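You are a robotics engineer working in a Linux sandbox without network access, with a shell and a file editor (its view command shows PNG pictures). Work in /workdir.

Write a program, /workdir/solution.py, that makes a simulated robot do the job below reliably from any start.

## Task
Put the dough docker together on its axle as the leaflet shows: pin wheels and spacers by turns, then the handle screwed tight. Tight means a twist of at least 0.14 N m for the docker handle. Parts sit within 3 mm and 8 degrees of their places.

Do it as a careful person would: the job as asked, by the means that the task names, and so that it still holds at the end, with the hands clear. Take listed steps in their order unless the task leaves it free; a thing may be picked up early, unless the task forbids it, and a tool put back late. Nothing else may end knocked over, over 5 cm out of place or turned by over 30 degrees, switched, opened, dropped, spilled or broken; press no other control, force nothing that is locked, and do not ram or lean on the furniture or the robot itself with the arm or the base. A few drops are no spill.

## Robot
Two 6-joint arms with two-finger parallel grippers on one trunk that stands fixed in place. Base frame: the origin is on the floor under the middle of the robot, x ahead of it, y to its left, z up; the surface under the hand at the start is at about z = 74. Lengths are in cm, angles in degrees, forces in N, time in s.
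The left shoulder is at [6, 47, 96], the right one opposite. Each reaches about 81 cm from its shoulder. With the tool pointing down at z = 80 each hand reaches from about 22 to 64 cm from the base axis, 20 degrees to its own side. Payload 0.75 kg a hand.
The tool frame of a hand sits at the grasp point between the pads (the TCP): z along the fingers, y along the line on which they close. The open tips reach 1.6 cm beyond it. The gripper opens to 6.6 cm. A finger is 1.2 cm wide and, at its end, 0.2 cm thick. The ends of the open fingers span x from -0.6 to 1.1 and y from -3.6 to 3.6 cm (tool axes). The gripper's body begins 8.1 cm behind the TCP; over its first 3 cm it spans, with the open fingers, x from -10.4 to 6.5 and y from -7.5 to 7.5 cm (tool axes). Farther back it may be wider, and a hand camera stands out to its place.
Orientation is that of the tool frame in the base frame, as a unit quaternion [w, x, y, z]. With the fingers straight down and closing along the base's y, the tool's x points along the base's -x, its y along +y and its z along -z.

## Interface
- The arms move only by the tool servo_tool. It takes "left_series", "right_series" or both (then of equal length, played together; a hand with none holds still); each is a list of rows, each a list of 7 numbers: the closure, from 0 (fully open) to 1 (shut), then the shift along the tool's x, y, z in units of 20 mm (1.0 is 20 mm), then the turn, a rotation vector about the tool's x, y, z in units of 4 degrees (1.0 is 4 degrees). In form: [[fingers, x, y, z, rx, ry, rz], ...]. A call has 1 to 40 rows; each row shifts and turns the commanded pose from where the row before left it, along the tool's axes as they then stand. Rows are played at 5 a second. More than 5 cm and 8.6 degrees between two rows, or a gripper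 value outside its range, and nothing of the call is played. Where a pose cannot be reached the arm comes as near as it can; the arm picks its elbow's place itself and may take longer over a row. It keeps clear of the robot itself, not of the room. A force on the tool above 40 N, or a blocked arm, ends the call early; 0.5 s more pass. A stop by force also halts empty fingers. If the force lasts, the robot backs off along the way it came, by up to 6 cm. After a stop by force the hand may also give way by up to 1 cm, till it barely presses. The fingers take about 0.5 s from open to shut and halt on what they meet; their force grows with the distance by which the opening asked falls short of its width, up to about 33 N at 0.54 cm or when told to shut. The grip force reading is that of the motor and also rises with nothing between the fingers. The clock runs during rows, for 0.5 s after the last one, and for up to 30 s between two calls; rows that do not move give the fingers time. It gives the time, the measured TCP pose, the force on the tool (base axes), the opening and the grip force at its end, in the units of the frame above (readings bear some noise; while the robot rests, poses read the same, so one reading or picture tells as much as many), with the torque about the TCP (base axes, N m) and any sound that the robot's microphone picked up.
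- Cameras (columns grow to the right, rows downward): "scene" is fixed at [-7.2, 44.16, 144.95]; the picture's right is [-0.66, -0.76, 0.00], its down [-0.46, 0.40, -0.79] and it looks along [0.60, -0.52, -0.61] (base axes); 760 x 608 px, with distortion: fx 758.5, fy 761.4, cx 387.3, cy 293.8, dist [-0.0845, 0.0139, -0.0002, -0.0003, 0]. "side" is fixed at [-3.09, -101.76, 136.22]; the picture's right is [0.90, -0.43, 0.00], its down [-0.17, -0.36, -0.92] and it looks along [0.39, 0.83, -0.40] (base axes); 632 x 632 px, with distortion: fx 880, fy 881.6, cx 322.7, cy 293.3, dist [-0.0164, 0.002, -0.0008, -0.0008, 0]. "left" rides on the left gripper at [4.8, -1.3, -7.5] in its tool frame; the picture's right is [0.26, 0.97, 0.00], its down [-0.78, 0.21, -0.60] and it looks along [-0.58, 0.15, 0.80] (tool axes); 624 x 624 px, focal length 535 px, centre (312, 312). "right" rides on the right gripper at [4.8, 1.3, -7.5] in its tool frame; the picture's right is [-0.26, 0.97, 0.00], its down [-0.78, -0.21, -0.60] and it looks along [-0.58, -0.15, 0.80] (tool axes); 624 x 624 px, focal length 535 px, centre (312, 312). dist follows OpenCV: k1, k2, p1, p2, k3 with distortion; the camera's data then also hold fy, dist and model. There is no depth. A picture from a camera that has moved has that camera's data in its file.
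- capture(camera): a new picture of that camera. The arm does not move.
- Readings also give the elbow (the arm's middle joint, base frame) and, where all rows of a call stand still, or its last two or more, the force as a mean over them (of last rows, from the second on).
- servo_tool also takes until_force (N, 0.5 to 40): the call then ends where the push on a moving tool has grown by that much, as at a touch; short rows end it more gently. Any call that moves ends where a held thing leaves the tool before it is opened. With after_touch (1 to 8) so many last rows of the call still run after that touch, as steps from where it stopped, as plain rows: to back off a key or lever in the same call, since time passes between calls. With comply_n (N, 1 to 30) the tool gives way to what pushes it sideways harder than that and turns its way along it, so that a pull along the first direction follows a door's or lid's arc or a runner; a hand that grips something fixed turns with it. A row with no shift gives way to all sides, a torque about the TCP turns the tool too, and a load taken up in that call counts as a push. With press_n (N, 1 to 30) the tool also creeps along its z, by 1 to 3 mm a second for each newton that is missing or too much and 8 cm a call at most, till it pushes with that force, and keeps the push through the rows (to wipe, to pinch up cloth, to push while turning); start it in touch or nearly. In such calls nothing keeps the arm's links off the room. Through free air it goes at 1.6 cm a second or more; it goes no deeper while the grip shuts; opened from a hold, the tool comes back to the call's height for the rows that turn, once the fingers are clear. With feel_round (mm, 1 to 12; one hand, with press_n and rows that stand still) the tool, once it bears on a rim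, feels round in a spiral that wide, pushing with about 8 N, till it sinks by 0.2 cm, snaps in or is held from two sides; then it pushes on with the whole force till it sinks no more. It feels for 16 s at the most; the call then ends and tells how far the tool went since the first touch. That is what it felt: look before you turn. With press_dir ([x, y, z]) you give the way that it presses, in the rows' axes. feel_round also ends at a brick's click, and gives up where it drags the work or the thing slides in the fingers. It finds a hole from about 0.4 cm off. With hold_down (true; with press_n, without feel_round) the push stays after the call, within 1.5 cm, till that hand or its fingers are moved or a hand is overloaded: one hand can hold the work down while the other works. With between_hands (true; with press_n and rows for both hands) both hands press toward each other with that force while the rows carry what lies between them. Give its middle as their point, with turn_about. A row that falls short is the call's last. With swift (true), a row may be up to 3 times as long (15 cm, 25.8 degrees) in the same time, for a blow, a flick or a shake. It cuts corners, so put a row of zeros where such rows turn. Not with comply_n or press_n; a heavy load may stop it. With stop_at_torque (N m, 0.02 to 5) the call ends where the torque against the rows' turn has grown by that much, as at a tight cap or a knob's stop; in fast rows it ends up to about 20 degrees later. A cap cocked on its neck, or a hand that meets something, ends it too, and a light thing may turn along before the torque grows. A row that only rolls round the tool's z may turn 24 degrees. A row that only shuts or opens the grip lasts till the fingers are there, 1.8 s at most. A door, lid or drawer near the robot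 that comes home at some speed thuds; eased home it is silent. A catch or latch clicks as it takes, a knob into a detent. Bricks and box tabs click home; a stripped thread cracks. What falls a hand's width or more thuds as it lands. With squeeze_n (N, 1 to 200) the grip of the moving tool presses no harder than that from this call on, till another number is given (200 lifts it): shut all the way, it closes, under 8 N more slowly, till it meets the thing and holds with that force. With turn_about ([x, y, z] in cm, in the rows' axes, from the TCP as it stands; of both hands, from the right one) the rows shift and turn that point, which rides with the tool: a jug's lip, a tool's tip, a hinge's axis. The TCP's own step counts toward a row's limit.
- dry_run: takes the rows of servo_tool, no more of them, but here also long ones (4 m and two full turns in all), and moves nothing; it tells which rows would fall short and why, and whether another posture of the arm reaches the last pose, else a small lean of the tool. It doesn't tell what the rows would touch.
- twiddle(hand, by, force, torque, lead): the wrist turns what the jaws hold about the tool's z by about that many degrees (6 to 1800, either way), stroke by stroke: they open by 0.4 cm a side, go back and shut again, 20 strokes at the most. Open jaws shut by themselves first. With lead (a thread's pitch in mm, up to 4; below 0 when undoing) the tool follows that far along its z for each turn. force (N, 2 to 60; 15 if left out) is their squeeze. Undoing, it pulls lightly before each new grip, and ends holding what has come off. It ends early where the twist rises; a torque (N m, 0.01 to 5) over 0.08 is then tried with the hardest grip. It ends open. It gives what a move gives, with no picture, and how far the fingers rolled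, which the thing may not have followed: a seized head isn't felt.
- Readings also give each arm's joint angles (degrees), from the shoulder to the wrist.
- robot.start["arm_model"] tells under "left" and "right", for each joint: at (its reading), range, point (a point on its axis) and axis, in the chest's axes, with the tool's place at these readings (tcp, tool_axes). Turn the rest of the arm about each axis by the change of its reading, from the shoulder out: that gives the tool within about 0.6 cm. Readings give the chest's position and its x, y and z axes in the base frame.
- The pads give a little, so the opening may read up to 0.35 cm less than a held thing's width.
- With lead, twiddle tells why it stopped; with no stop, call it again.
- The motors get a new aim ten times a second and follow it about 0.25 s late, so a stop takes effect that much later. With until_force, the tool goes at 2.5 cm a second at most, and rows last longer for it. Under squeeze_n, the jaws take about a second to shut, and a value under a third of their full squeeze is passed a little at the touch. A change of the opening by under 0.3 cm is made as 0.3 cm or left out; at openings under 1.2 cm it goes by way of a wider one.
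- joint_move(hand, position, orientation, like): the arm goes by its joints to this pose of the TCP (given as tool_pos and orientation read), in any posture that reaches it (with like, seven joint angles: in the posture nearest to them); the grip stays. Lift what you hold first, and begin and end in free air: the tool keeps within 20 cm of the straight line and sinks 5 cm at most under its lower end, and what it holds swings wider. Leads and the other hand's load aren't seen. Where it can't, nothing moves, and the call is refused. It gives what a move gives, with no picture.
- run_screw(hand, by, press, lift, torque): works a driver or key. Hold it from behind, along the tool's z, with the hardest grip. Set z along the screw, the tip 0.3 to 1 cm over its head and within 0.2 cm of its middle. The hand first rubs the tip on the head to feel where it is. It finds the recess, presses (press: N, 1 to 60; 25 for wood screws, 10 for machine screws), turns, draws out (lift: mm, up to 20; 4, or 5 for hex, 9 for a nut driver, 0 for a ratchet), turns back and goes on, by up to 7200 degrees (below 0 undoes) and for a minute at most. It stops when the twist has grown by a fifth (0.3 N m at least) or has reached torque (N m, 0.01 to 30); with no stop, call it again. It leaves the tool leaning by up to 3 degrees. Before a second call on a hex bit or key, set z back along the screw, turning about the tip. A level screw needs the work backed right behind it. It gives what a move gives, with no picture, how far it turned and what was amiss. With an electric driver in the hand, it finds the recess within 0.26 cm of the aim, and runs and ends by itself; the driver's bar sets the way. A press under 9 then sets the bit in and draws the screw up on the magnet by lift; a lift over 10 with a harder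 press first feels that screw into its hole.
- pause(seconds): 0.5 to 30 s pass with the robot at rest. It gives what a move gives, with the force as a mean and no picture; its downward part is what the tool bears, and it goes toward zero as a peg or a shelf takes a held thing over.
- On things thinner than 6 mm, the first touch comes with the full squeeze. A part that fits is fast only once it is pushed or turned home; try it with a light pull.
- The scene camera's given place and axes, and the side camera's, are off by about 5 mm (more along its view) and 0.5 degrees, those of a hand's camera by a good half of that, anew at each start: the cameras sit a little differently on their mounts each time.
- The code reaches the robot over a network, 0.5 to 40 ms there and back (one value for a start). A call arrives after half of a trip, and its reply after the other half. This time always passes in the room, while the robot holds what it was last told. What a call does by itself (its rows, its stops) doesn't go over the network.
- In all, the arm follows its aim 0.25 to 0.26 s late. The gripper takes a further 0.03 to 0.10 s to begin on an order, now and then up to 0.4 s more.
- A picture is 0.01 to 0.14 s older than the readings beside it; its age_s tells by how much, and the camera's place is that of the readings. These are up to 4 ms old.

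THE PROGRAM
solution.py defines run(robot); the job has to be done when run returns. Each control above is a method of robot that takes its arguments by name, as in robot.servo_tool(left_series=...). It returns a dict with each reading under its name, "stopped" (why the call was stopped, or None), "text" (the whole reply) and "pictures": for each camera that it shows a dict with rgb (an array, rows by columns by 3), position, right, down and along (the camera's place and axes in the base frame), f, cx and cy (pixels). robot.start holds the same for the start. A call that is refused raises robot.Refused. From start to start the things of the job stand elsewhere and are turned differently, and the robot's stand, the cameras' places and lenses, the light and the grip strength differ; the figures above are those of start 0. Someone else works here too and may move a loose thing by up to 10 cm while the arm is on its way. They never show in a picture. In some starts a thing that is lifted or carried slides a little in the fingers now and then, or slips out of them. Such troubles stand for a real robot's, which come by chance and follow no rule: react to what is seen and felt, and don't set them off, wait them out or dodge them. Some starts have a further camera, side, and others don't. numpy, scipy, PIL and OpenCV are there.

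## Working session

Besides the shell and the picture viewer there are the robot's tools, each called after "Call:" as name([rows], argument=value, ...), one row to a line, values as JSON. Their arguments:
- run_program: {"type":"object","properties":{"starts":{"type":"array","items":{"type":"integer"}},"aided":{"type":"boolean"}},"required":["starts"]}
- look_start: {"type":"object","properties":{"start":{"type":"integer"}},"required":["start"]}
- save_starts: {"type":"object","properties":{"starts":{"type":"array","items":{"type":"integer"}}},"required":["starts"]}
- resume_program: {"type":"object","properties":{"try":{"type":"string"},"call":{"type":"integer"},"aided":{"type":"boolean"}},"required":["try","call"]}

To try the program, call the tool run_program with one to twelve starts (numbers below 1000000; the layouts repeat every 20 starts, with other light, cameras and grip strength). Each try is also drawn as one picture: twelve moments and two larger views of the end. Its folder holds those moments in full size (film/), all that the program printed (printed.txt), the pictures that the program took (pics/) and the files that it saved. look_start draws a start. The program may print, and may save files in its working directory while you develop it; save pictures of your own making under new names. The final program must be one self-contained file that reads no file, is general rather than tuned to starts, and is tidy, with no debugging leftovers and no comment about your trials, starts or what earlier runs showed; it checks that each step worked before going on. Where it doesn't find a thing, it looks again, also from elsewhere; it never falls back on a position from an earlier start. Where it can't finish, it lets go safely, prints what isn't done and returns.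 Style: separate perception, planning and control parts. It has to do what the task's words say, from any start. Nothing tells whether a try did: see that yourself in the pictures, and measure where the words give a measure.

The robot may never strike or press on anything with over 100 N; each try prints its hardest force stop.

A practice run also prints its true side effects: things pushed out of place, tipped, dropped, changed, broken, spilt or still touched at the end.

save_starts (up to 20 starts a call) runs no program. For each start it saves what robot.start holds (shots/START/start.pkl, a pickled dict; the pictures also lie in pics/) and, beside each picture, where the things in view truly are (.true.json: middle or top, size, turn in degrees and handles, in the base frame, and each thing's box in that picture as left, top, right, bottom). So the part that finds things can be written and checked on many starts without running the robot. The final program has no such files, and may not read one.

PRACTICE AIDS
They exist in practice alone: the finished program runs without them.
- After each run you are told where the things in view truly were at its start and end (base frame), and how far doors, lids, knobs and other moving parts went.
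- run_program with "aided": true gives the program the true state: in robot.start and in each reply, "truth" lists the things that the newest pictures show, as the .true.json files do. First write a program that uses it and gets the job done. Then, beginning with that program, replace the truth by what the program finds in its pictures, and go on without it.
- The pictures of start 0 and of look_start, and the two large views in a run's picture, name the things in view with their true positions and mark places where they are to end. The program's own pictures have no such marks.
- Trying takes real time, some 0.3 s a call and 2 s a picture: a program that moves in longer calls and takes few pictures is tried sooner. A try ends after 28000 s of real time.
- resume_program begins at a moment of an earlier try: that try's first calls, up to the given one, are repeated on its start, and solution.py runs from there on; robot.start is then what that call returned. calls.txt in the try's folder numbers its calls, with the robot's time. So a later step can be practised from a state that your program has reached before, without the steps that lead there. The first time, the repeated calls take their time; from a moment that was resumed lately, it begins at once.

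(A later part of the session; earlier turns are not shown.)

```bash
cd /workdir && cat src/f_*.py src/g_*.py
```

```text
# ======================================================================================
# Planning
# ======================================================================================


def tool_axes(heading, pitch):
    """The axes of a tool that points down, raised by the pitch toward the heading, with its camera behind."""
    return rotation(UP * heading) @ rotation([0, -pitch, 0]) @ np.diag([-1.0, 1.0, -1.0])


def heading_of(tool):
    return bearing(np.cross(tool[:3, 1], UP))


def pitch_of(hold):
    """The pitch that the tool has while a part in this hold is upright."""
    return np.arctan2(-hold[0, 2], -hold[2, 2]) / DEG


def backed(tool, distance):
    return tool @ make_pose([0, 0, -distance])


def gripping(grip, heading, pitch):
    """The tool's pose in the frame of the part that it grips."""
    return make_pose(UP * grip.height, tool_axes(heading, pitch)) @ make_pose([-PAD_MIDDLE, 0, grip.depth - TIP_REACH])


def lowered(tool, kind, hold):
    """The tool's pose, shifted down till the held part or the fingers all but touch the table."""
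    lowest = apply(tool, np.vstack([apply(hold, kind.bulk.points), fingertips(kind.opening)]))[:, 2].min()
    return nudged(tool, UP * (TABLE_HEIGHT + 0.15 - lowest))


def row_of_balls(start, end, count):
    """Balls (x, y, z, radius) evenly spaced from one to another."""
    return np.linspace(np.array(start, float), np.array(end, float), count)


@functools.lru_cache(maxsize=None)
def gripper_balls(width):
    """Balls that fill the gripper, in the tool's axes."""
    balls = [row_of_balls((x, -6.3, -9.4, 1.5), (x, 6.3, -9.4, 1.5), 7) for x in (-2, 0, 2)]
    balls += [row_of_balls((0, 0, -13, 3.4), (0, 0, -20, 4.2), 3),
              row_of_balls((-9, 0, -12.4, 3), (-5, 0, -13.4, 2), 3),
              row_of_balls((5.5, -1.5, -8.4, 1.2), (5.5, 1.5, -8.4, 1.2), 2)]
    for side in (-1, 1):
        balls += [row_of_balls((PAD_MIDDLE, side * (width / 2 + 0.5), -0.2, 0.6),
                               (x, side * (width / 2 + 1.9), -5.8, 1.4), 4) for x in (-2.3, 2.8)]
        balls.append((PAD_MIDDLE, side * (width / 2 + 0.1), TIP_REACH - 0.5, 0.5))
    return np.vstack(balls)


def strain(joints):
    """How near a posture comes to a singular one or to the joints' ends; infinite if it is too near."""
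    if joints is None:
        return np.inf
    _, shoulder, elbow, forearm, wrist, roll = joints
    if not (-70 < shoulder < 68 and 22 < elbow < 165 and abs(forearm) < 120 and 14 < wrist < 122 and abs(roll) < 165):
        return np.inf
    near = np.maximum([(42 - elbow) / 11, (32 - wrist) / 10, (wrist - 105) / 12], 0)
    return float(near @ near + (forearm / 50) ** 2 + (roll / 100) ** 2)


@dataclass
class Choice:
    cost: float
    plan: object


def cheapest(choices):
    best = min(choices, key=lambda choice: choice.cost, default=None)
    return best if best and np.isfinite(best.cost) else None


class Planner:
    """Chooses postures and paths for one arm that keep clear of the things, the table and the other arm."""
    APPROACH = 4.5      # the fingers come at a part along their length from so far
    LIFT = 2.5          # takes a part off its peg
    HOVER = 2.2         # between a part and the axle's tip while both are looked at
    STROKE = 90
    PITCHES = (0, 8, 15, 22, 30, 35, 40, 45, 49)
    PLATFORM = np.array([11.3, -12.0])      # the front edge of the robot's stand, ahead of and above a shoulder
    PARKED = np.array([0.0, -28.0, 123.0, 0.0, 65.0, 0.0])

    def __init__(self, scene, arm):
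        self.scene, self.arm, self.hand = scene, arm, arm.hand
        self.camera, self.shoulder = scene.cameras[arm.name], arm.chain.shoulder
        self.failed_grasps = []

    def outward(self, place):
        return bearing(place - self.shoulder)

    def reach(self, tool):
        """The elbow-up posture that gives the tool this pose, or None."""
        chain = self.arm.chain
        sense, swing = chain.axes[0, 2], self.outward(apply(tool, chain.wrist))
        return self.hand.joints_for(tool, np.array([sense * swing, 20, 80, 0, 60, sense * wrap(swing - heading_of(tool))]))

    @staticmethod
    def balls(arm, joints, width):
        tool, points = arm.hand.posture(joints)
        gripper = gripper_balls(round(width, 1))
        return tool, np.vstack([np.c_[apply(tool, gripper[:, :3]), gripper[:, 3]],
                                row_of_balls((*points[4], 4.0), (*points[2], 4.5), 8)])

    def clearance(self, joints, width=OPENING, spared=None, low=False, load=None, other=PARKED):
        """The least gap between the arm, with its load, and all but the spared thing. Low fingers may near the table."""
        tool, balls = self.balls(self.arm, joints, width)
        if load:
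            balls = np.vstack([balls, np.pad(apply(tool @ load.local, load.kind.bulk.points), ((0, 0), (0, 1)))])
        centres, radii = balls[:, :3], balls[:, 3]
        gaps = [np.where((radii < 1) & low, np.inf, centres[:, 2] - BOARD_HEIGHT),
                ((centres - self.shoulder)[:, ::2] - self.PLATFORM).max(axis=1)]
        gaps += [prism.distances(apply(inverse(pose), centres)) for prism, pose in self.scene.obstacles(spared)]
        others = self.balls(self.arm.other, other, OPENING)[1]
        gaps.append((cdist(centres, others[:, :3]) - others[:, 3] - 2.5).min(axis=1))
        return float((np.min(gaps, axis=0) - radii).min())

    def effort(self, tools, least=0.5, **room):
        """The cost of the worst of some poses; infinite if one is out of reach or has less than the least gap."""
        worst = 0.0
        for tool in tools:
            joints = self.reach(tool)
            gap = self.clearance(joints, **room) if np.isfinite(strain(joints)) else -np.inf
            if gap < least:
                return np.inf
            worst = max(worst, strain(joints) + max(least + 1.4 - gap, 0) ** 2)
        return worst

    def detours(self, joints):
        """Postures higher up and nearer to the shoulder than the given one."""
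        tool = self.hand.posture(joints)[0]
        inward = -rotation(UP * self.outward(tool[:3, 3]))[:, 0]
        for rise, pull in ((4, 0), (9, 2), (3, 9), (15, 4), (10, 14), (21, 7), (27, 12)):
            raised = self.reach(nudged(tool, UP * rise + inward * pull))
            if raised is not None:
                raised[3:] = joints[3], np.clip(joints[4] + np.sum(joints[1:3] - raised[1:3]), 24, 115), joints[5]
                if np.isfinite(strain(raised)):
                    yield raised

    def path(self, goal):
        """The shortest way found to a posture on which the gaps widen with the distance from both ends, or None."""
        ends = [self.arm.joints, goal]
        gap = functools.partial(self.clearance, width=self.arm.width, load=self.scene.held, other=self.arm.other.joints)
        places = np.array([self.hand.posture(joints)[0][:3, 3] for joints in ends])
        end_gaps = np.array([gap(joints) for joints in ends])

        def roomy(joints, widening):
            distances = np.linalg.norm(places - self.hand.posture(joints)[0][:3, 3], axis=1)
            return gap(joints) >= min(1 + 10 * widening, *(end_gaps - 0.3 + widening * distances))
        vias = [[[]] + [[via] for via in self.detours(joints)] for joints in ends]
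        routes = sorted(([ends[0], *first, *second, goal] for first, second in itertools.product(*vias)),
                        key=lambda route: np.linalg.norm(np.diff(route, axis=0)[:, :3], axis=1).sum())
        for widening, route in itertools.product((0.2, 0.03), routes):
            if all(roomy(joints, widening) for a, b in itertools.pairwise(route)
                   for joints in np.linspace(a, b, int(norm((b - a) / [1.5, 2, 2, 5, 4, 8])) + 2)):
                return route[1:]
        return None

    def viewpoint(self, place, distance, best_pitch=0, best_turn=0):
        """The best pose of the tool for its camera to see a place from about so far."""
        headroom = BOARD_HEIGHT + (COLLAR_RISE + 2 * HANDLE.half + 3.5) * self.scene.missing(HANDLE)
        choices = []
        for pitch, turn, stretch in itertools.product((0, 12, 24, 36, 48), (0, -25, 25), (1.0, 1.25, 1.5)):
            axes = tool_axes(self.outward(place) + best_turn + turn, pitch)
            tool = make_pose(place - axes @ apply(self.camera.local, unit([0, -0.2, 1]) * distance * stretch), axes)
            if tool[2, 3] > headroom:
                cost = ((pitch - best_pitch) / 20) ** 2 + (turn / 25) ** 2 + 6 * stretch
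                choices.append(Choice(cost + self.effort([tool], least=2.5), tool))
        return cheapest(choices)

    def grasps(self, part, grip, pitch):
        """The choices of a tool's pose, in a part's frame, for one grip and pitch."""
        kind, support = part.kind, part.support
        floor = part.lowest - COLLAR_RISE * (support > BOARD_HEIGHT)
        for face, heading in itertools.product(kind.faces, np.arange(grip.turn, 360, kind.period or 15)):
            grasp = face @ gripping(grip, heading, pitch)
            tool = part.pose @ grasp
            tips = apply(tool, fingertips(kind.opening))
            if tool[2, 2] < -0.6 and tips[:, 2].min() > floor + 0.03:
                risks = sum(norm(difference(tool, failed) / [2, 2, 2, 30, 30, 30]) < 1 for failed in self.failed_grasps)
                risks += support < BOARD_HEIGHT and not self.scene.tabletop.bare(tips)
                tools = [tool, backed(tool, self.APPROACH), nudged(tool, UP * self.LIFT)]
                yield Choice(self.effort(tools, 0.15, width=kind.opening, spared=part, low=True) + 4 * risks, grasp)

    def best_grasp(self, part, pitches, plan_sequel):
        choices = []
        for rank, grip in enumerate(part.kind.grips):
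            for pitch in pitches:
                grasp = cheapest(self.grasps(part, grip, pitch))
                if grasp and (sequel := plan_sequel(part.kind, inverse(gripping(grip, grip.turn, pitch)))):
                    choices.append(Choice(grasp.cost + sequel.cost + rank, grasp.plan))
            if choices and cheapest(choices).cost < rank + 2.5:
                break
        return cheapest(choices)

    def pick(self, part):
        """The best grasp of a part with which it can also be put on the axle."""
        return self.best_grasp(part, self.PITCHES, self.threading)

    def rescue(self, part):
        """The best grasp of a badly lying part with which it can be set down in a better way."""
        return self.best_grasp(part, np.arange(-135, 136, 7.5), self.placing)

    def free_spots(self):
        """Bare places on the table near the stand, well within the reach of the arm that is nearer to it."""
        stand, tabletop = self.scene.stand.place, self.scene.tabletop
        shoulder = min(self.shoulder, self.arm.other.chain.shoulder, key=lambda place: norm(place - stand))
        spots = tabletop.points[tabletop.room > OPENING / 2 + 0.9]
        spots = spots[(spots[:, 0] > shoulder[0] + self.PLATFORM[0] + 10) & (spots[:, 0] < stand[0] + 11)]
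        spots = [spot for spot in spots if norm((spot - stand)[:2]) > 9 and 28 < norm((spot - shoulder)[:2]) < 60]
        return list(itertools.islice(spaced(sorted(spots, key=lambda spot: norm(spot - stand)), 8), 6))

    def placing(self, kind, hold):
        """The best pose of the tool to set a held part down on the table.

        A ring may lean, since it drops flat. A handle that cannot be stood up is laid so that the next grasp can.
        """
        choices, spots, pitch = [], self.free_spots(), pitch_of(hold)
        for leaning in kind.leanings:
            tool = make_pose(axes=rotation(leaning * unit(turn_between(-hold[2, :3], UP)))) @ inverse(hold)
            regrasp = make_pose(axes=rotation([0, pitch - np.copysign(52, pitch), 0]))
            for spot, spin in itertools.product(spots, range(0, 360, 20)):
                goal = lowered(upright(spot, spin) @ tool, kind, hold)
                tools = [goal, backed(goal, self.APPROACH), nudged(goal, UP * self.APPROACH)]
                if leaning == 90:
                    tools += [goal @ regrasp, backed(goal @ regrasp, self.APPROACH)]
                choices.append(Choice(self.effort(tools, width=kind.opening, low=True) + (leaning / 20) ** 2, goal))
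            if cheapest(choices):
                break
        return cheapest(choices)

    def on_axle(self, hold, spin, height):
        """The tool's pose that has a held part on the axle's line, its middle so high above the tip."""
        return self.scene.axle.pose @ upright(UP * height, spin) @ inverse(hold)

    def threading(self, kind, hold):
        """The best spin to put a held part on the axle with; each wheel's pins go over the last one's gaps."""
        pitch = pitch_of(hold)
        first = kind.period / 2 * sum(part.kind is kind for part in self.scene.stack)
        choices = []
        for spin in np.arange(0, 360, kind.period if kind is WHEEL else 15) + first:
            tools = [self.on_axle(hold, spin, height + self.HOVER) for height in (kind.half, self.scene.seat(kind))]
            turn = wrap(heading_of(tools[0]) - self.outward(self.scene.axle.place))
            if abs(turn) < 40 and -10 < pitch < kind.most_pitch:     # otherwise the camera cannot guide it
                at_tip, at_seat = (self.effort([tool], least=0.2, width=kind.width) for tool in tools)
                cost = max(at_tip, min(at_seat, 8)) + (turn / 40) ** 2 + ((pitch - kind.pitch) / 15) ** 2
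                choices.append(Choice(cost, spin))
        return cheapest(choices)

    def over_tip(self, part, spin):
        return self.on_axle(part.local, spin, part.kind.half + self.HOVER)

    def beside_tip(self, part, spin):
        """A pose from which the camera gets a second view of the axle's tip past a held part."""
        over = self.over_tip(part, spin)
        tip = apply(self.scene.axle.pose, lathed([(0.5, z) for z in (0, -0.7, -1.4, -3)], 4))
        tools = [nudged(over, rotation(UP * heading_of(over)) @ [ahead, side, -0.6])
                 for ahead in (0, -1.2, -2.4, -3.6) for side in (3.5, -3.5)]
        return max((tool for tool in tools if np.isfinite(self.effort([tool], width=part.kind.width))), default=over,
                   key=lambda tool: self.camera.would_see(apply(inverse(tool), tip), part) - strain(self.reach(tool)) / 10)

    def release_height(self, part, spin):
        """How near to its seat the hand can bring a held ring."""
        for height in np.arange(self.scene.seat(part.kind) + 0.1, -part.kind.half, 0.4):
            if np.isfinite(self.effort([self.on_axle(part.local, spin, height)], least=0.2, width=part.kind.width)):
                return height
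        return -part.kind.half

    def screwing(self):
        """The best hold for turning the handle on the axle, with the middle of a stroke at a spin of zero."""
        outward = self.outward(self.scene.axle.place) - bearing(self.scene.axle.pose[:, 0])
        choices = []
        for pitch, turn in itertools.product(self.PITCHES, (0, -15, 15)):
            hold = inverse(gripping(HANDLE.grips[0], outward + turn, pitch))
            tools = [self.on_axle(hold, share * self.STROKE, HANDLE_CAUGHT) for share in (-0.56, 0, 0.56)]
            tools += [backed(tool, self.APPROACH) for tool in tools]
            choices.append(Choice(self.effort(tools, spared=self.scene.stack[-1]) + (pitch / 15) ** 2, hold))
        return cheapest(choices)


# ======================================================================================
# Control
# ======================================================================================


class Trouble(Exception):
    """A step did not work out."""


class Play:
    """Friction makes a soft joint stand still while its command crosses a band; this tracks and learns the bands."""
    USUAL = np.array([0.42, 1.4, 0.7, 0.25, 0.25, 0.25])

    def __init__(self):
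        self.band = self.USUAL.copy()
        self.slack, self.side = np.zeros(6), np.zeros(6)

    def centre(self):
        self.slack, self.side = np.zeros(6), np.zeros(6)

    def lengthen(self, steps):
        """The commanded steps that make the joints take the wanted ones."""
        slack, commands = self.slack, []
        for step in steps:
            way = np.sign(step) * (np.abs(step) > 0.015)
            extra = way * np.maximum(0.45 * self.band - way * slack, 0)
            slack = np.where(way, way * self.band / 2, slack)
            commands.append(step + extra)
        return commands

    def note(self, commands, moved):
        """Takes in how far the joints have moved under some commanded steps."""
        total, way = np.sum(commands, axis=0), np.zeros(6)
        for command in commands:
            way = np.where(np.abs(command) > 0.015, np.sign(command), way)
        one_way = np.abs(commands).sum(axis=0) < np.abs(total) + 0.05
        followed = (way * moved > 0.06) | ~one_way
        slack = self.slack + total - moved
        turned_back = followed & one_way & (way * self.side < 0) & (np.abs(moved).max() < 6)
        self.band += turned_back * np.clip(0.4 * (way * slack - self.band / 2), -0.2, 0.2)
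        self.band = np.clip(self.band, 0.4 * self.USUAL, 1.9 * self.USUAL)
        self.slack = np.where(followed, way * self.band / 2, slack)
        self.side = np.where(followed, way, self.side)


class Arm:
    """Moves one arm and its gripper. Every move starts from the readings, so errors do not add up."""
    SAG = np.array([0.0, 1.0, 0.3, 0.0, 0.0, 0.0])      # how far the joints hang beyond their commands
    LEEWAY = np.array([0.3, np.inf, 0.55, np.inf, np.inf, 1.5])
    GUARD = 14                                          # N

    def __init__(self, robot, name, belief):
        start = robot.start
        self.robot, self.name, self.other = robot, name, None
        self.chain = Chain(start["arm_model"][name],
                           make_pose(start["chest position"], nearest_rotation(np.array(start["chest axes"]).T)))
        self.hand = Hand(belief, self.chain, self.chain.zero)
        self.play, self.closure = Play(), 0.0
        self.read(start)

    @property
    def joints(self):
        return self.hand.joints

    @property
    def tool(self):
        return self.hand.pose

    @property
    def holding(self):
        return self.closure == 1 and self.width > 1.2

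    def read(self, reply):
        """Takes in a reply; the coarse joint readings are sharpened with the reading of the tool's pose."""
        def reading(key):
            return np.array(reply[f"{self.name}_{key}"], float)
        joints = reading("joint angles")[self.chain.used]
        tool, slope = self.chain.slope(joints)
        miss = difference(make_pose(reading("tool_pos"), quaternion_axes(reading("orientation"))), tool)
        self.hand.joints = joints + slope.T @ np.linalg.solve(slope @ slope.T + spread_of(0.5, 2.0), miss)
        self.width, self.force, self.torque = float(reading("width")), reading("force"), reading("ft_torque")

    def call(self, control, **arguments):
        try:
            reply = getattr(self.robot, control)(**arguments)
        except self.robot.Refused as refusal:
            raise Trouble(f"the robot refused a move ({refusal})") from refusal
        self.read(reply)
        self.other.read(reply)
        if self.closure == 1 and not self.holding:
            raise Trouble("the part is not between the fingers")
        return reply

    def rows(self, start, end):
        """The row from one commanded posture to the next, or several where one would be too long."""
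        change = inverse(self.chain.forward(start)) @ self.chain.forward(end)
        shift, turn = change[:3, 3], rotation_vector(change)
        if norm(shift) > 4.8 or norm(turn) > 8.5:
            return self.rows(start, (start + end) / 2) + self.rows((start + end) / 2, end)
        return [np.r_[self.closure, shift / 2, turn / 4].tolist()]

    def step(self, steps, rest=1, **options):
        """Takes one joint step in each row and then rests for some rows; tells whether nothing stopped it."""
        commands = self.play.lengthen(steps) + [np.zeros(6)] * rest
        before = self.joints
        aims = before + self.play.slack - self.SAG + np.cumsum([np.zeros(6), *commands], axis=0)
        rows = [row for start, end in itertools.pairwise(aims) for row in self.rows(start, end)]
        if self.call("servo_tool", **{f"{self.name}_series": rows}, **options)["stopped"]:
            self.play.centre()
            self.call("pause", seconds=0.5)     # lets the fingers shut if they have lost their part
            return False
        self.play.note(commands, self.joints - before)
        return True

    def follow(self, path, pace=3.0, turn_pace=7.6, **options):
        """Goes through the postures at so many cm and degrees a row; tells whether nothing stopped it."""
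        steps = []
        for start, end in itertools.pairwise([self.joints, *path]):
            poses = map(self.chain.forward, np.linspace(start, end, 5))
            quarters = [difference(b, a) for a, b in itertools.pairwise(poses)]
            count = int(4 * max(max(norm(way[:3]) / pace, norm(way[3:]) / turn_pace) for way in quarters)) + 1
            steps += [(end - start) / count] * count
        return all(self.step(steps[first:first + 33], **options) for first in range(0, len(steps), 33))

    def posture_for(self, tool):
        joints = self.hand.joints_for(tool)
        if joints is None:
            raise Trouble("a place is out of reach")
        return joints

    def glide(self, goal, leg=2.6, pace=0.7):
        """Takes the tool along a straight line in short legs; tells whether nothing held it up."""
        start = self.tool
        way = difference(goal, start)
        legs = int(norm(way[:3]) / leg) + 1
        for done in range(legs):
            poses = [nudged(start, *(way * (done + share) / legs).reshape(2, 3)) for share in (0.5, 1.0)]
            self.follow([self.posture_for(pose) for pose in poses], pace, until_force=self.GUARD)
            if norm(difference(poses[-1], self.tool)[:3]) > 0.9:
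                return False
        return True

    def settle(self, goal, point=(0, 0, 0), within=(0.1, 0.1, 0.15), lift=0.0, tries=8):
        """Creeps up on a pose till a point of the tool is so far above its place; tells whether it got there.

        Base and elbow move in jerks, so the last millimetres are left to the shoulder and the wrist.
        """
        posture, unloaded = self.posture_for(goal), self.force
        wanted = apply(self.chain.forward(posture), point) + UP * lift
        for turn in range(tries + 1):
            tool, points, directions = self.chain.frames(self.joints)
            miss, step = (wanted - apply(tool, point)) / within, posture - self.joints
            step *= np.abs(step) > self.LEEWAY * (1 + 0.15 * turn)
            if turn == tries or (norm(miss) < 1 and not step.any()) or norm(self.force - unloaded) > self.GUARD:
                break
            slope = (np.cross(directions, apply(tool, point) - points) * DEG / within).T
            for fine in ([3, 4], [1, 3, 4]):
                step[fine] += np.linalg.lstsq(slope[:, fine], miss - slope @ step, rcond=None)[0]
                if norm(miss - slope @ step) < 0.7:
                    break
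            self.step([0.85 * step * min(1.0, 3 / np.abs(step).max())], rest=0)
        return norm(miss) < 2

    def sink(self, point, level, push=5.0):
        """Lowers a point of the tool to a level by the shoulder alone, or till it pushes with so many N."""
        unloaded = self.force[2]
        for _ in range(7):
            height = apply(self.tool, point)[2] - level
            if height < 0.12 or self.force[2] - unloaded > push:
                return
            drop_per_degree = -self.chain.slope(self.joints)[1][2, 1]
            self.step([np.eye(6)[1] * min(height, 0.45) / drop_per_degree], rest=0)

    def open(self, width=OPENING):
        if self.closure != 1 - width / OPENING:
            self.closure = 1 - width / OPENING
            self.step([], rest=2)

    def shut(self, squeeze):
        self.closure = 1.0
        self.step([], rest=4, squeeze_n=squeeze)
```

```bash
cd /workdir && cat src/h_*.py; cat dev/harness.py; cat dev/rep.sh
```

```text
# ======================================================================================
# The job
# ======================================================================================


class Worker:
    """The skills of one arm with its camera. Each checks its own outcome and raises Trouble if it is wrong."""
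    SQUEEZE = 20            # N
    HARDEST_SQUEEZE = 200
    TIGHT_TWIST = 0.35      # N m beyond the joints' friction: the 0.14 asked for and a margin for the rough reading

    def __init__(self, scene, arm):
        self.scene, self.arm, self.planner = scene, arm, Planner(scene, arm)

    def view(self):
        return self.scene.view(self.arm.name)

    def travel(self, joints):
        path = None if joints is None else self.planner.path(joints)
        if not path:
            raise Trouble("no clear way leads to a place")
        if not self.arm.follow(path, rest=2) or np.abs(joints - self.arm.joints).max() > 8:
            raise Trouble("the arm was held up on its way")

    def move(self, tool):
        self.travel(self.planner.reach(tool))

    def park(self):
        if np.abs(self.arm.joints - Planner.PARKED).max() > 8:
            self.travel(Planner.PARKED)

    def lift(self, height):
        self.arm.glide(nudged(self.arm.tool, UP * height))

    def let_go(self, width=OPENING):
        """Opens the fingers so wide, draws them back and then opens them fully."""
        self.scene.held = None
        self.arm.open(width)
        for distance in (Planner.APPROACH, Planner.APPROACH / 2):
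            if np.isfinite(strain(self.planner.reach(backed(self.arm.tool, distance)))):
                self.arm.glide(backed(self.arm.tool, distance))
                break
        if width < OPENING:
            self.arm.open()

    def view_load(self):
        """Finds anew how the held part sits in the fingers, since it may slide in them; returns the view."""
        part, view = self.scene.held, self.view()
        for shift, turn, most, enough in ((0.15, 4, 30, 0.75), (0.5, 16, 400, 0.75), (1.2, 25, 1500, 0.62)):
            part.put(part.local, [shift, 0.1, shift, 1 + turn / 4, turn, 1 + turn / 4], self.arm.hand)
            if view.sight(part, most, enough):
                return view
        raise Trouble(f"the {part.kind.name} cannot be made out in the fingers")

    def close_on(self, kind, tool):
        """Brings the fingers round a part from just behind the given pose, and shuts them."""
        self.arm.open(kind.opening)
        for distance, within in ((Planner.APPROACH / 2, 0.25), (0.0, 0.12)):
            if not self.arm.glide(backed(tool, distance)):
                raise Trouble(f"the fingers did not get round the {kind.name}")
            self.arm.settle(backed(tool, distance), within=within)
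        self.arm.shut(self.SQUEEZE)
        if abs(self.arm.width - kind.width) > 0.45:
            raise Trouble(f"the fingers did not close squarely on the {kind.name}")

    def pick_up(self, part, grasp):
        """Takes a loose part with the tool at the pose grasp in the part's frame."""
        self.move(backed(part.pose @ grasp, Planner.APPROACH))
        if not self.view().sight(part):
            self.scene.lose(part)
            raise Trouble(f"the {part.kind.name} is no longer where it was")
        try:
            self.close_on(part.kind, part.pose @ grasp)
        except Trouble:
            self.planner.failed_grasps.append(part.pose @ grasp)
            self.scene.drop(part)
            self.let_go(part.kind.opening)
            raise
        holds = [inverse(grasp) @ face for face in part.kind.faces]
        self.scene.take(part, min(holds, key=lambda hold: hold[2, 2]), self.arm.hand)
        self.lift(Planner.LIFT)
        self.view_load()

    def put_down(self):
        """Sets the held part down on the bare table or, if it cannot get there, on what is under it."""
        part = self.scene.held
        if choice := self.planner.placing(part.kind, part.local):
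            with contextlib.suppress(Trouble):
                self.move(nudged(choice.plan, UP * Planner.APPROACH))
                self.view_load()
        goal = lowered(self.arm.tool, part.kind, part.local)
        if self.arm.glide(nudged(goal, UP * 0.3)):
            self.arm.settle(goal, within=(0.6, 0.6, 0.12), tries=3)
        self.let_go(part.kind.opening)

    def free_hand(self):
        """Leaves the hand open and empty without letting anything fall."""
        if self.scene.held and self.arm.holding and not self.scene.threaded():
            self.put_down()
        elif self.arm.closure > 0:
            self.let_go()

    def line_up(self):
        """Brings the held part over the axle, looking at both; returns the spin to put it on with."""
        part = self.scene.held
        choice = self.planner.threading(part.kind, part.local)
        if not choice:
            raise Trouble(f"the {part.kind.name} sits too crookedly in the fingers")
        self.scene.stir()
        seen = False
        for lookout in (self.planner.beside_tip, self.planner.over_tip):
            self.move(lookout(part, choice.plan))
            seen |= self.view_load().sight_axle()
        if not seen:
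            raise Trouble("the axle cannot be made out")
        return choice.plan

    def try_threading(self, spin, aim):
        """Lowers the held part gently over the axle's tip; tells whether it went on, and lifts it again if not."""
        part, half = self.scene.held, self.scene.held.kind.half
        mouth = apply(part.local, -UP * half)
        entering = nudged(self.planner.on_axle(part.local, spin, half - 0.2), aim)
        self.arm.glide(nudged(entering, UP * 1.3))
        self.arm.settle(entering, mouth, (0.12, 0.12, 0.35), lift=0.9)
        self.arm.settle(entering, mouth, (0.06, 0.06, 0.15), lift=0.45)
        self.arm.sink(mouth, self.scene.axle.place[2] - 0.85)
        self.view_load()
        if self.scene.threaded():
            return True
        self.lift(Planner.HOVER)
        return False

    def mount(self):
        """Puts the held part on the axle and makes sure that it sits there."""
        part = self.scene.held
        for aim in (np.zeros(3), np.zeros(3), *ring(0.17, 0, 5)[1:]):
            spin = self.line_up()
            if self.try_threading(spin, aim):
                break
        else:
            raise Trouble(f"the {part.kind.name} does not go on the axle")
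        if part.kind is not HANDLE:
            self.arm.glide(self.planner.on_axle(part.local, spin, self.planner.release_height(part, spin)))
        spin = self.spin_of(part.local)
        self.let_go()
        self.scene.stir()
        if not self.view().sight_seated(part.kind, spin):
            raise Trouble(f"the {part.kind.name} does not show in its seat")

    def swing(self, hold, start, end, height, **options):
        """Takes the tool round the axle from one spin to another; tells whether nothing stopped it."""
        spins = np.linspace(start, end, int(abs(end - start) / 7.2) + 2)[1:]
        return self.arm.follow([self.arm.posture_for(self.planner.on_axle(hold, spin, height)) for spin in spins], rest=0, **options)

    def spin_of(self, hold):
        return bearing((inverse(self.scene.axle.pose) @ self.arm.tool @ hold)[:, 0])

    def tighten(self, hold, friction):
        """Turns on in small steps; tells whether the twist got high enough before the stroke's end."""
        for _ in range(40):
            spin = self.spin_of(hold)
            if self.arm.torque[2] - friction > self.TIGHT_TWIST:
                return True
            if spin < -Planner.STROKE / 2 - 3 or abs(self.arm.width - HANDLE.width) > 0.45:
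                break
            now, then = (self.arm.posture_for(self.planner.on_axle(hold, at, HANDLE_HOME)) for at in (spin, spin - 2.5))
            self.arm.step([(then - now) / 2] * 2)
        return False

    def screw(self, hold):
        """Screws the handle down stroke by stroke till it is tight."""
        handle, stroke = self.scene.stack[-1], Planner.STROKE
        height = np.clip(handle.local[2, 3], HANDLE_HOME, HANDLE_CAUGHT)
        start = wrap(bearing(handle.local[:, 0]) - heading_of(inverse(hold)), stroke)
        self.move(backed(self.planner.on_axle(hold, start, height), Planner.APPROACH))
        self.view().sight(handle)
        self.arm.glide(self.planner.on_axle(hold, start, height))
        friction, tight = [], False
        for _ in range(26):
            self.arm.settle(self.planner.on_axle(hold, start, height), within=0.25, tries=2)
            self.arm.shut(self.HARDEST_SQUEEZE)
            if abs(self.arm.width - HANDLE.width) > 0.45:
                break
            height = max(height - THREAD_PITCH * (start + stroke / 2) / 360, HANDLE_HOME)
            free = self.swing(hold, start, -stroke / 2, height - 0.15, stop_at_torque=0.1)
            usual = np.median(friction) if friction else 0.1
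            if free and (len(friction) < 3 or self.arm.torque[2] < usual + 0.1):
                friction.append(self.arm.torque[2])
            elif tight := self.tighten(hold, usual):
                break
            end = self.spin_of(hold)
            start = end + stroke
            self.arm.open(5.5)
            self.swing(hold, end, start, height)
        spin = self.spin_of(hold) + heading_of(inverse(hold))
        self.let_go()
        handle.put(upright(UP * height, spin), [0.1, 0.1, 0.3, 1.0, 1.0, 5.0], self.scene.axle)
        self.scene.stir()
        view = self.view()
        if not (view.sight(handle) and tight):
            raise Trouble("the handle did not get tight")
        view.sight_axle()
        if abs(handle.local[2, 3] - HANDLE_HOME) > 0.3:
            raise Trouble("the handle is tight but not down")


class Job:
    """Puts the parts on in their order, each with the arm that is better placed, and makes up for mishaps."""
    TRIES = 9       # for each step

    def __init__(self, robot):
        belief = Belief()
        arms = {name: Arm(robot, name, belief) for name in HANDS}
        arms["left"].other, arms["right"].other = arms["right"], arms["left"]
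        self.scene = Scene(robot, belief, arms)
        self.workers = [Worker(self.scene, arm) for arm in arms.values()]
        self.active = self.workers[-1]
        self.surveyed = self.tight = False
        self.tries = collections.Counter()

    @property
    def step(self):
        return len(self.scene.stack)

    def assign(self, plan_with):
        """Makes the worker with the cheapest plan the active one, after the other has got out of the way.

        Returns that plan, or None if neither has one.
        """
        choices = [(plan_with(worker.planner), worker) for worker in self.workers]
        best = cheapest(Choice(choice.cost + 0.5 * (worker is not self.active), (worker, choice.plan))
                        for choice, worker in choices if choice)
        if not best:
            return None
        self.activate(best.plan[0])
        return best.plan[1]

    def activate(self, worker):
        if worker is not self.active:
            self.active.park()
            self.active = worker

    def look_at(self, place, distance, pitch=0):
        """A view of a place, from another side in each try; None if no hand's camera can get one."""
        turn = (0, 30, -30)[self.tries[self.step] % 3]
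        tool = self.assign(lambda planner: planner.viewpoint(place, distance, pitch, turn))
        if tool is None:
            return None
        with contextlib.suppress(Trouble):
            self.active.move(tool)
        return self.active.view()

    def leads(self, kinds, fallen):
        """Places to search: under the hand if something may have fallen, where the fixed cameras hint, then all."""
        near = np.r_[self.active.arm.tool[:2, 3], BOARD_HEIGHT]
        if fallen:
            yield near
        self.active.park()
        yield from self.scene.hints(kinds, fallen)
        yield from sorted(work_grid(20, BOARD_HEIGHT).reshape(-1, 3), key=lambda place: norm(place - near))

    def verify(self):
        """Takes a second look at the parts that were found on slight evidence."""
        while self.scene.doubtful:
            part = self.scene.doubtful.pop()
            view = self.look_at(part.place, 23, 20)
            if view and not view.sight(part):
                self.scene.drop(part)

    def search(self, kinds=KINDS, fallen=False):
        """Looks round with the hands' cameras till no thing of these kinds is missing, or no place is left."""
        self.verify()
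        places = spaced(self.leads(kinds, fallen), 7)
        while any(map(self.scene.missing, kinds)) and (place := next(places, None)) is not None:
            if view := self.look_at(np.r_[place[:2], BOARD_HEIGHT], 32):
                view.take_stock(fallen)
                self.verify()

    def survey(self):
        """Finds all things, and lets each arm learn its errors from a look at the stand."""
        for worker in self.workers:
            worker.park()
        self.search([STAND])
        if not self.scene.stand:
            raise Trouble("the axle is nowhere to be seen")
        for worker in sorted(self.workers, key=lambda worker: worker is not self.active):
            if choice := worker.planner.viewpoint(self.scene.stand.place - UP * ROD_LENGTH, 30, 15):
                self.activate(worker)
                worker.move(choice.plan)
                worker.view().take_stock()
        self.search()
        self.surveyed = True

    def fetch(self, kind, plan_grasp):
        """Has the part of a kind that is easiest to take looked at and picked up; tells whether there is one."""
        def easiest(planner):
            grasps = [(plan_grasp(planner, part), part) for part in self.scene.loose_parts(kind)]
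            return cheapest(Choice(grasp.cost, part) for grasp, part in grasps if grasp)
        if not (part := self.assign(easiest)):
            return False
        worker, known = self.active, len(self.scene.loose)
        if choice := worker.planner.viewpoint(part.place, 21, 15):
            worker.move(choice.plan)
            worker.view().take_stock()
        if part not in self.scene.loose or len(self.scene.loose) < known:
            raise Trouble("things are no longer where they were")
        if not (grasp := plan_grasp(worker.planner, part)):
            raise Trouble(f"the {kind.name} is harder to get at than it seemed")
        worker.pick_up(part, grasp.plan)
        return True

    def add(self, kind):
        """Puts a part of this kind on the axle. One that lies badly is first set down properly."""
        if not self.fetch(kind, Planner.pick):
            if not (parts := self.scene.loose_parts(kind)):
                raise Trouble(f"the next {kind.name} is nowhere to be seen")
            if not self.fetch(kind, Planner.rescue):
                self.scene.drop(*parts)
                raise Trouble(f"no hand can get at the next {kind.name}")
            self.active.put_down()
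            raise Trouble(f"the {kind.name} had to be set down for a better grip")
        self.active.mount()

    def advance(self):
        """Takes the next step."""
        if not self.surveyed:
            self.survey()
        elif self.step < len(ORDER):
            self.add(ORDER[self.step])
        elif (hold := self.assign(Planner.screwing)) is None:
            raise Trouble("no hand can turn the handle")
        else:
            self.active.screw(hold)
            self.tight = True

    def recover(self):
        """Frees the hand after a mishap, and finds out where things are now."""
        self.active.free_hand()
        if not self.surveyed:
            return
        del self.scene.stack[len(ORDER) - 1:]       # a handle that is not tight may have turned or come off
        self.scene.stir()
        kind = ORDER[self.step]
        if self.scene.missing(kind):
            if view := self.look_at(apply(self.scene.axle.pose, UP * self.scene.seat(kind)), 20, 25):
                view.sight_seated(kind)
        self.search(fallen=True)

    def carry_out(self):
        """Works till the handle is tight; raises the last Trouble of a step that keeps failing."""
        upset = False
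        while not self.tight:
            try:
                if upset:
                    self.recover()
                self.advance()
                upset = False
            except Trouble as trouble:
                upset = True
                self.tries[self.step] += 1
                if self.tries[self.step] >= self.TRIES:
                    raise
                print(f"Trying again, as {trouble}.")

    def withdraw(self):
        self.active.free_hand()
        self.active.park()

    def outcome(self):
        if self.tight:
            return "The dough docker is put together and its handle is tight."
        steps = [f"putting on a {kind.name}" for kind in ORDER[self.step:]] + ["screwing the handle tight"]
        return f"Not done: {', '.join(steps)}."


def run(robot):
    job = Job(robot)
    for stage, failure in ((job.carry_out, "Giving up"), (job.withdraw, "The hand stays where it is")):
        try:
            stage()
        except Trouble as trouble:
            print(f"{failure}, as {trouble}.")
    print(job.outcome())


# ---- development harness (logging only) ----
import pickle,time,traceback,builtins
np.set_printoptions(precision=2,suppress=True,linewidth=220)
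_TN={'pin wheel':'pin wheel','spacer':'spacer','handle':'docker handle',"axle's stand":'docker axle','axle':'docker axle'}
class _H: n=0; pics=[]; calls=[]; f=None; truth=[]; job=None; t0=time.time(); last=None
def _log(*a): builtins.print(_H.n,*a,file=_H.f,flush=True)
def print(*a): _log('PRINT',*a); builtins.print(_H.n,*a)
class _Spy:
    def __init__(s,r): s.r=r; s.start=r.start; s.Refused=r.Refused
    def __getattr__(s,name):
        def f(**a):
            r=getattr(s.r,name)(**a); _H.n+=1; _H.calls.append((name,a,{k:v for k,v in r.items() if k!='pictures'}))
            if name=='capture':
                d=dict(r['pictures'][a['camera']]); d.pop('rgb'); _H.pics.append(dict(n=_H.n,cam=a['camera'],data=d,fits=[])); _H.truth=r.get('truth') or []
            else:
                _H.time=r['time']; extra=[l for l in r['text'].split('\n') if not l.startswith(('time:','left_','right_','chest','left joints','right joints'))]
                if extra: _log('  !!',extra)
            return r
        return f
def _wrap(cls,name,after=None,before=None):
    o=getattr(cls,name)
    def w(s,*a,**k):
        n=_H.n
        if before: before(s,*a,**k)
        r=o(s,*a,**k)
        if after: after(s,r,n,*a,**k)
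        return r
    setattr(cls,name,w)
def _true(t):
    c=[e for e in _H.truth if e['name']==_TN[t.kind.name]]
    if not c: return ''
    e=min(c,key=lambda e:norm(e['centre']-t.place)); return f"TRUE {e['centre']} {e['yaw']} {e['tilt']}"
def _conv(s,r,n,kind,fit): _H.last=fit; _H.ev=r; _H.pics[-1]['fits'].append((kind.name,fit.pose,fit.score,bool(r>.62)))
def _desc(t): return f"{t.place} lean {lean(t.pose):.1f} yaw {bearing(t.pose[:,0]):.1f}"
_wrap(View,'evidence',_conv)
_wrap(View,'__init__',lambda s,r,n,*a:_H.pics[-1].update(pose=s.camera.pose,mount=s.camera.local,width=s.camera.arm.width if s.camera.arm else None))
_wrap(View,'sight',lambda s,r,n,t,*a:_log('   see' if r else '   NOT',_H.pics[-1]['cam'],t.kind.name,'held' if t is s.scene.held else 'loose' if t in s.scene.loose else 'fixed','%.2f sh %.2f ev %.2f'%(_H.last.score,_H.last.share,_H.ev),_desc(t),_true(t)))
_wrap(View,'candidates',lambda s,r,n,k,tp:r and _log('   cand',_H.pics[-1]['cam'],k.name,tp,[round(f.score,2) for f in r]))
_wrap(Scene,'add',lambda s,r,n,t,d:_log('   add',t.kind.name,'?'*bool(d),_desc(t),_true(t)))
_wrap(Arm,'settle',lambda s,r,n,goal,*a,**k:_log('   settle',_H.n-n,r,difference(s.tool,goal)))
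_wrap(Arm,'glide',lambda s,r,n,goal,*a,**k:_log('   glide',r,difference(s.tool,goal),'F',s.force,'w',s.width))
_wrap(Arm,'sink',lambda s,r,n,pt,lv,*a:_log('   sink',_H.n-n,apply(s.tool,pt)-_H.job.scene.axle.place,'F',s.force),lambda s,pt,lv,*a:_log('   from',apply(s.tool,pt)-_H.job.scene.axle.place,'F',s.force))
_wrap(Arm,'shut',lambda s,r,n,*a:_log('   shut',s.width))
_wrap(Planner,'path',lambda s,r,n,g:_log('   path',s.arm.name,None if r is None else [s.hand.posture(q)[0][:3,3].round().astype(int).tolist() for q in r],g.round()))
_wrap(Worker,'pick_up',None,lambda s,p,g:_log('PICK',s.arm.name,p.kind.name,_desc(p),'pitch %.0f'%(180-lean(g)),'turn %.0f'%wrap(heading_of(p.pose@g)-s.planner.outward(p.place)),'tool %.0f'%(180-lean(p.pose@g)),'tcp',g[:3,3],'real %.0f'%(time.time()-_H.t0)))
_wrap(Worker,'put_down',lambda s,r,n:_log('PUTDOWN',s.arm.tool[:3,3],'tool %.0f'%(180-lean(s.arm.tool))))
_wrap(Worker,'try_threading',lambda s,r,n,spin,aim:_log('THREAD',s.scene.held.kind.name,r,aim,apply(inverse(s.scene.axle.pose)@s.scene.held.pose,-UP*s.scene.held.kind.half)))
_wrap(Worker,'swing',lambda s,r,n,hold,a,b,h,**k:k and _log('  stroke',r,'%.1f %.1f'%(a,s.spin_of(hold)),'T',s.arm.torque,'F',s.arm.force,s.arm.width))
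_wrap(Worker,'tighten',lambda s,r,n,hold,fr:_log('TIGHTEN',r,'friction %.2f'%fr,[c[2][s.arm.name+'_ft_torque'][2] for c in _H.calls[n:]],'%.1f'%s.spin_of(hold)))
_wrap(Job,'__init__',lambda s,r,n,*a:setattr(_H,'job',s))
_run=run
def run(robot):
    _H.f=open('log.txt','w'); c0=time.process_time()
    try: _run(_Spy(robot))
    except Exception: _log(traceback.format_exc()); raise
    finally:
        _log('END robot time',getattr(_H,'time',0),'real %.0f cpu %.0f'%(time.time()-_H.t0,time.process_time()-c0),'pics',len(_H.pics))
        pickle.dump(dict(start=robot.start,pics=_H.pics,calls=_H.calls),open('log.pkl','wb'))
for r in /workdir/runs/$1*; do echo "== ${r##*/}"; grep -E "NOT (left|right)|!!|PRINT|THREAD.*False|TIGHTEN|END|Error" $r/log.txt | grep -v -e "torque grew" -e "is put together" | cut -c1-${2:-170}; done
```

```bash
cd /workdir && sh dev/rep.sh 019_start192 200; sh dev/rep.sh 019_start181 200; cat dev/y5.py; ls runs/019_start192
```

```text
== 019_start192
147 PRINT DROP handle [ 44.29 -26.85 102.16]
148   !! ['heard: thud']
175 PRINT DROP spacer [ 41.99 -29.84  96.48]
176   !! ['heard: thud']
188   !! ["stopped in row 5 (right hand): the force on the tool changed by as much as was asked; the commanded pose now lies on the row's line, as far along as the tool got"]
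192 PRINT trouble the fingers did not get round the handle
201   !! ["stopped in row 5 (right hand): the force on the tool changed by as much as was asked; the commanded pose now lies on the row's line, as far along as the tool got"]
205 PRINT trouble the fingers did not get round the handle
215   !! ["stopped in row 5 (right hand): the force on the tool changed by as much as was asked; the commanded pose now lies on the row's line, as far along as the tool got"]
231 PRINT trouble the handle had to be set down for a better grip
259 PRINT trouble the handle had to be set down for a better grip
273 PRINT DROP handle [ 37.53 -23.4   98.65]
274   !! ['heard: thud']
295 PRINT DROP spacer [ 42.62 -25.92  96.76]
296   !! ['heard: thud']
324 PRINT trouble the handle had to be set down for a better grip
343 PRINT DROP handle [ 52.22 -16.08 100.1 ]
344   !! ['heard: thud']
395 PRINT DROP spacer [ 35.88 -34.92  95.48]
396   !! ['heard: thud']
400    NOT right spacer loose 0.02 sh 1.00 ev 0.02 [ 38.32 -28.14  75.11] lean 91.6 yaw 173.8 TRUE [37.9, -25.8, 75.1] -112.0 90
403    NOT left handle loose 0.24 sh 1.00 ev 0.36 [29.46 23.3  74.86] lean 87.9 yaw -66.7 TRUE [53.4, -23.2, 75.3] -164.0 90
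403 PRINT trouble things are no longer where they were
450    NOT right handle loose 0.22 sh 1.00 ev 0.37 [ 46.7  -51.08  78.89] lean 6.4 yaw 14.4 TRUE [53.4, -23.2, 75.3] -164.0 90
452 PRINT trouble the next handle is nowhere to be seen
453 END robot time 1175.7 real 2327 cpu 539 pics 131
== 019_start181
160 PRINT DROP handle [ 46.71 -32.29  99.35]
161   !! ['heard: thud, thud']
182 PRINT DROP spacer [ 40.38 -25.32  95.68]
183   !! ['heard: thud']
214 PRINT trouble the handle had to be set down for a better grip
228    NOT right handle held 0.35 sh 0.87 ev 0.45 [ 32.65 -16.3   80.29] lean 0.4 yaw 79.6 TRUE [32.8, -16.0, 78.0] 169.0 1
229 PRINT DROP handle [ 39.15 -18.02 102.43]
230   !! ['heard: thud, thud']
250 PRINT DROP spacer [ 38.08 -22.08  95.88]
251   !! ['heard: thud']
280 PRINT trouble the handle had to be set down for a better grip
301   !! ['stopped in row 5 (right hand): the held thing left the tool; the commanded pose is now the measured one']
301 PRINT trouble the part is not between the fingers
317 PRINT DROP handle [ 45.12 -11.94 102.36]
318   !! ['heard: thud, thud']
333 PRINT DROP spacer [35.37 -7.48 94.86]
334   !! ['heard: thud, thud']
387 PRINT trouble no hand can get at the next handle
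391    NOT right handle loose 0.10 sh 1.00 ev 0.17 [ 48.01 -44.34  78.57] lean 6.6 yaw 77.6 TRUE [57.0, -8.1, 75.3] 113.0 90
404 PRINT trouble no hand can get at the next handle
406 PRINT trouble no hand can get at the next handle
419 PRINT trouble no hand can get at the next handle
421 PRINT trouble no hand can get at the next handle
423 PRINT trouble no hand can get at the next handle
424 END robot time 983.8 real 1948 cpu 381 pics 127


# repeated tilted drops of handle and spacer after three parts are on; no screwing
_run0=_run
def _run(robot):
    seed=int(abs(robot.start['right_tool_pos'][1])*100); rng=np.random.default_rng(seed)
    job=Job(robot); sc=job.scene; mount=Worker.mount
    def toss(w):
        part=sc.held; ch=w.planner.threading(part.kind,part.local)
        if not ch: raise Trouble('crooked')
        far=w.planner.beside_tip(part,ch.plan); p0=w.arm.tool[:3,3]
        for i in range(50):
            pos=far[:3,3]+(p0-far[:3,3])*rng.uniform(.1,1)*[1,1,.2]; tool=make_pose(pos,rotation(rng.uniform(35,55)*unit([*rng.normal(size=2),0]))@far[:3,:3])
            if np.isfinite(w.planner.effort([tool],2,width=2.5,load=part)) and w.planner.path(w.planner.reach(tool)): break
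        w.move(tool); print('DROP',part.kind.name,w.arm.tool[:3,3]); w.let_go(); raise StopIteration
    for kind in ORDER[:3]+(HANDLE,SPACER,HANDLE,SPACER,HANDLE,SPACER,HANDLE):
        if len(sc.stack)>=3: Worker.mount=toss
        for t in range(6):
            job.tries[job.step]=t
            try:
                job.active.free_hand()
                if not job.surveyed: job.survey()
                job.search([kind],fallen=True); job.add(kind); break
            except StopIteration: job.search([kind],fallen=True); break
            except Trouble as e:
                print('trouble',e)
                if 'nowhere' in str(e): break
    job.withdraw()
calls.txt
film
film.png
log.pkl
log.txt
pics
printed.txt
solution.py
```

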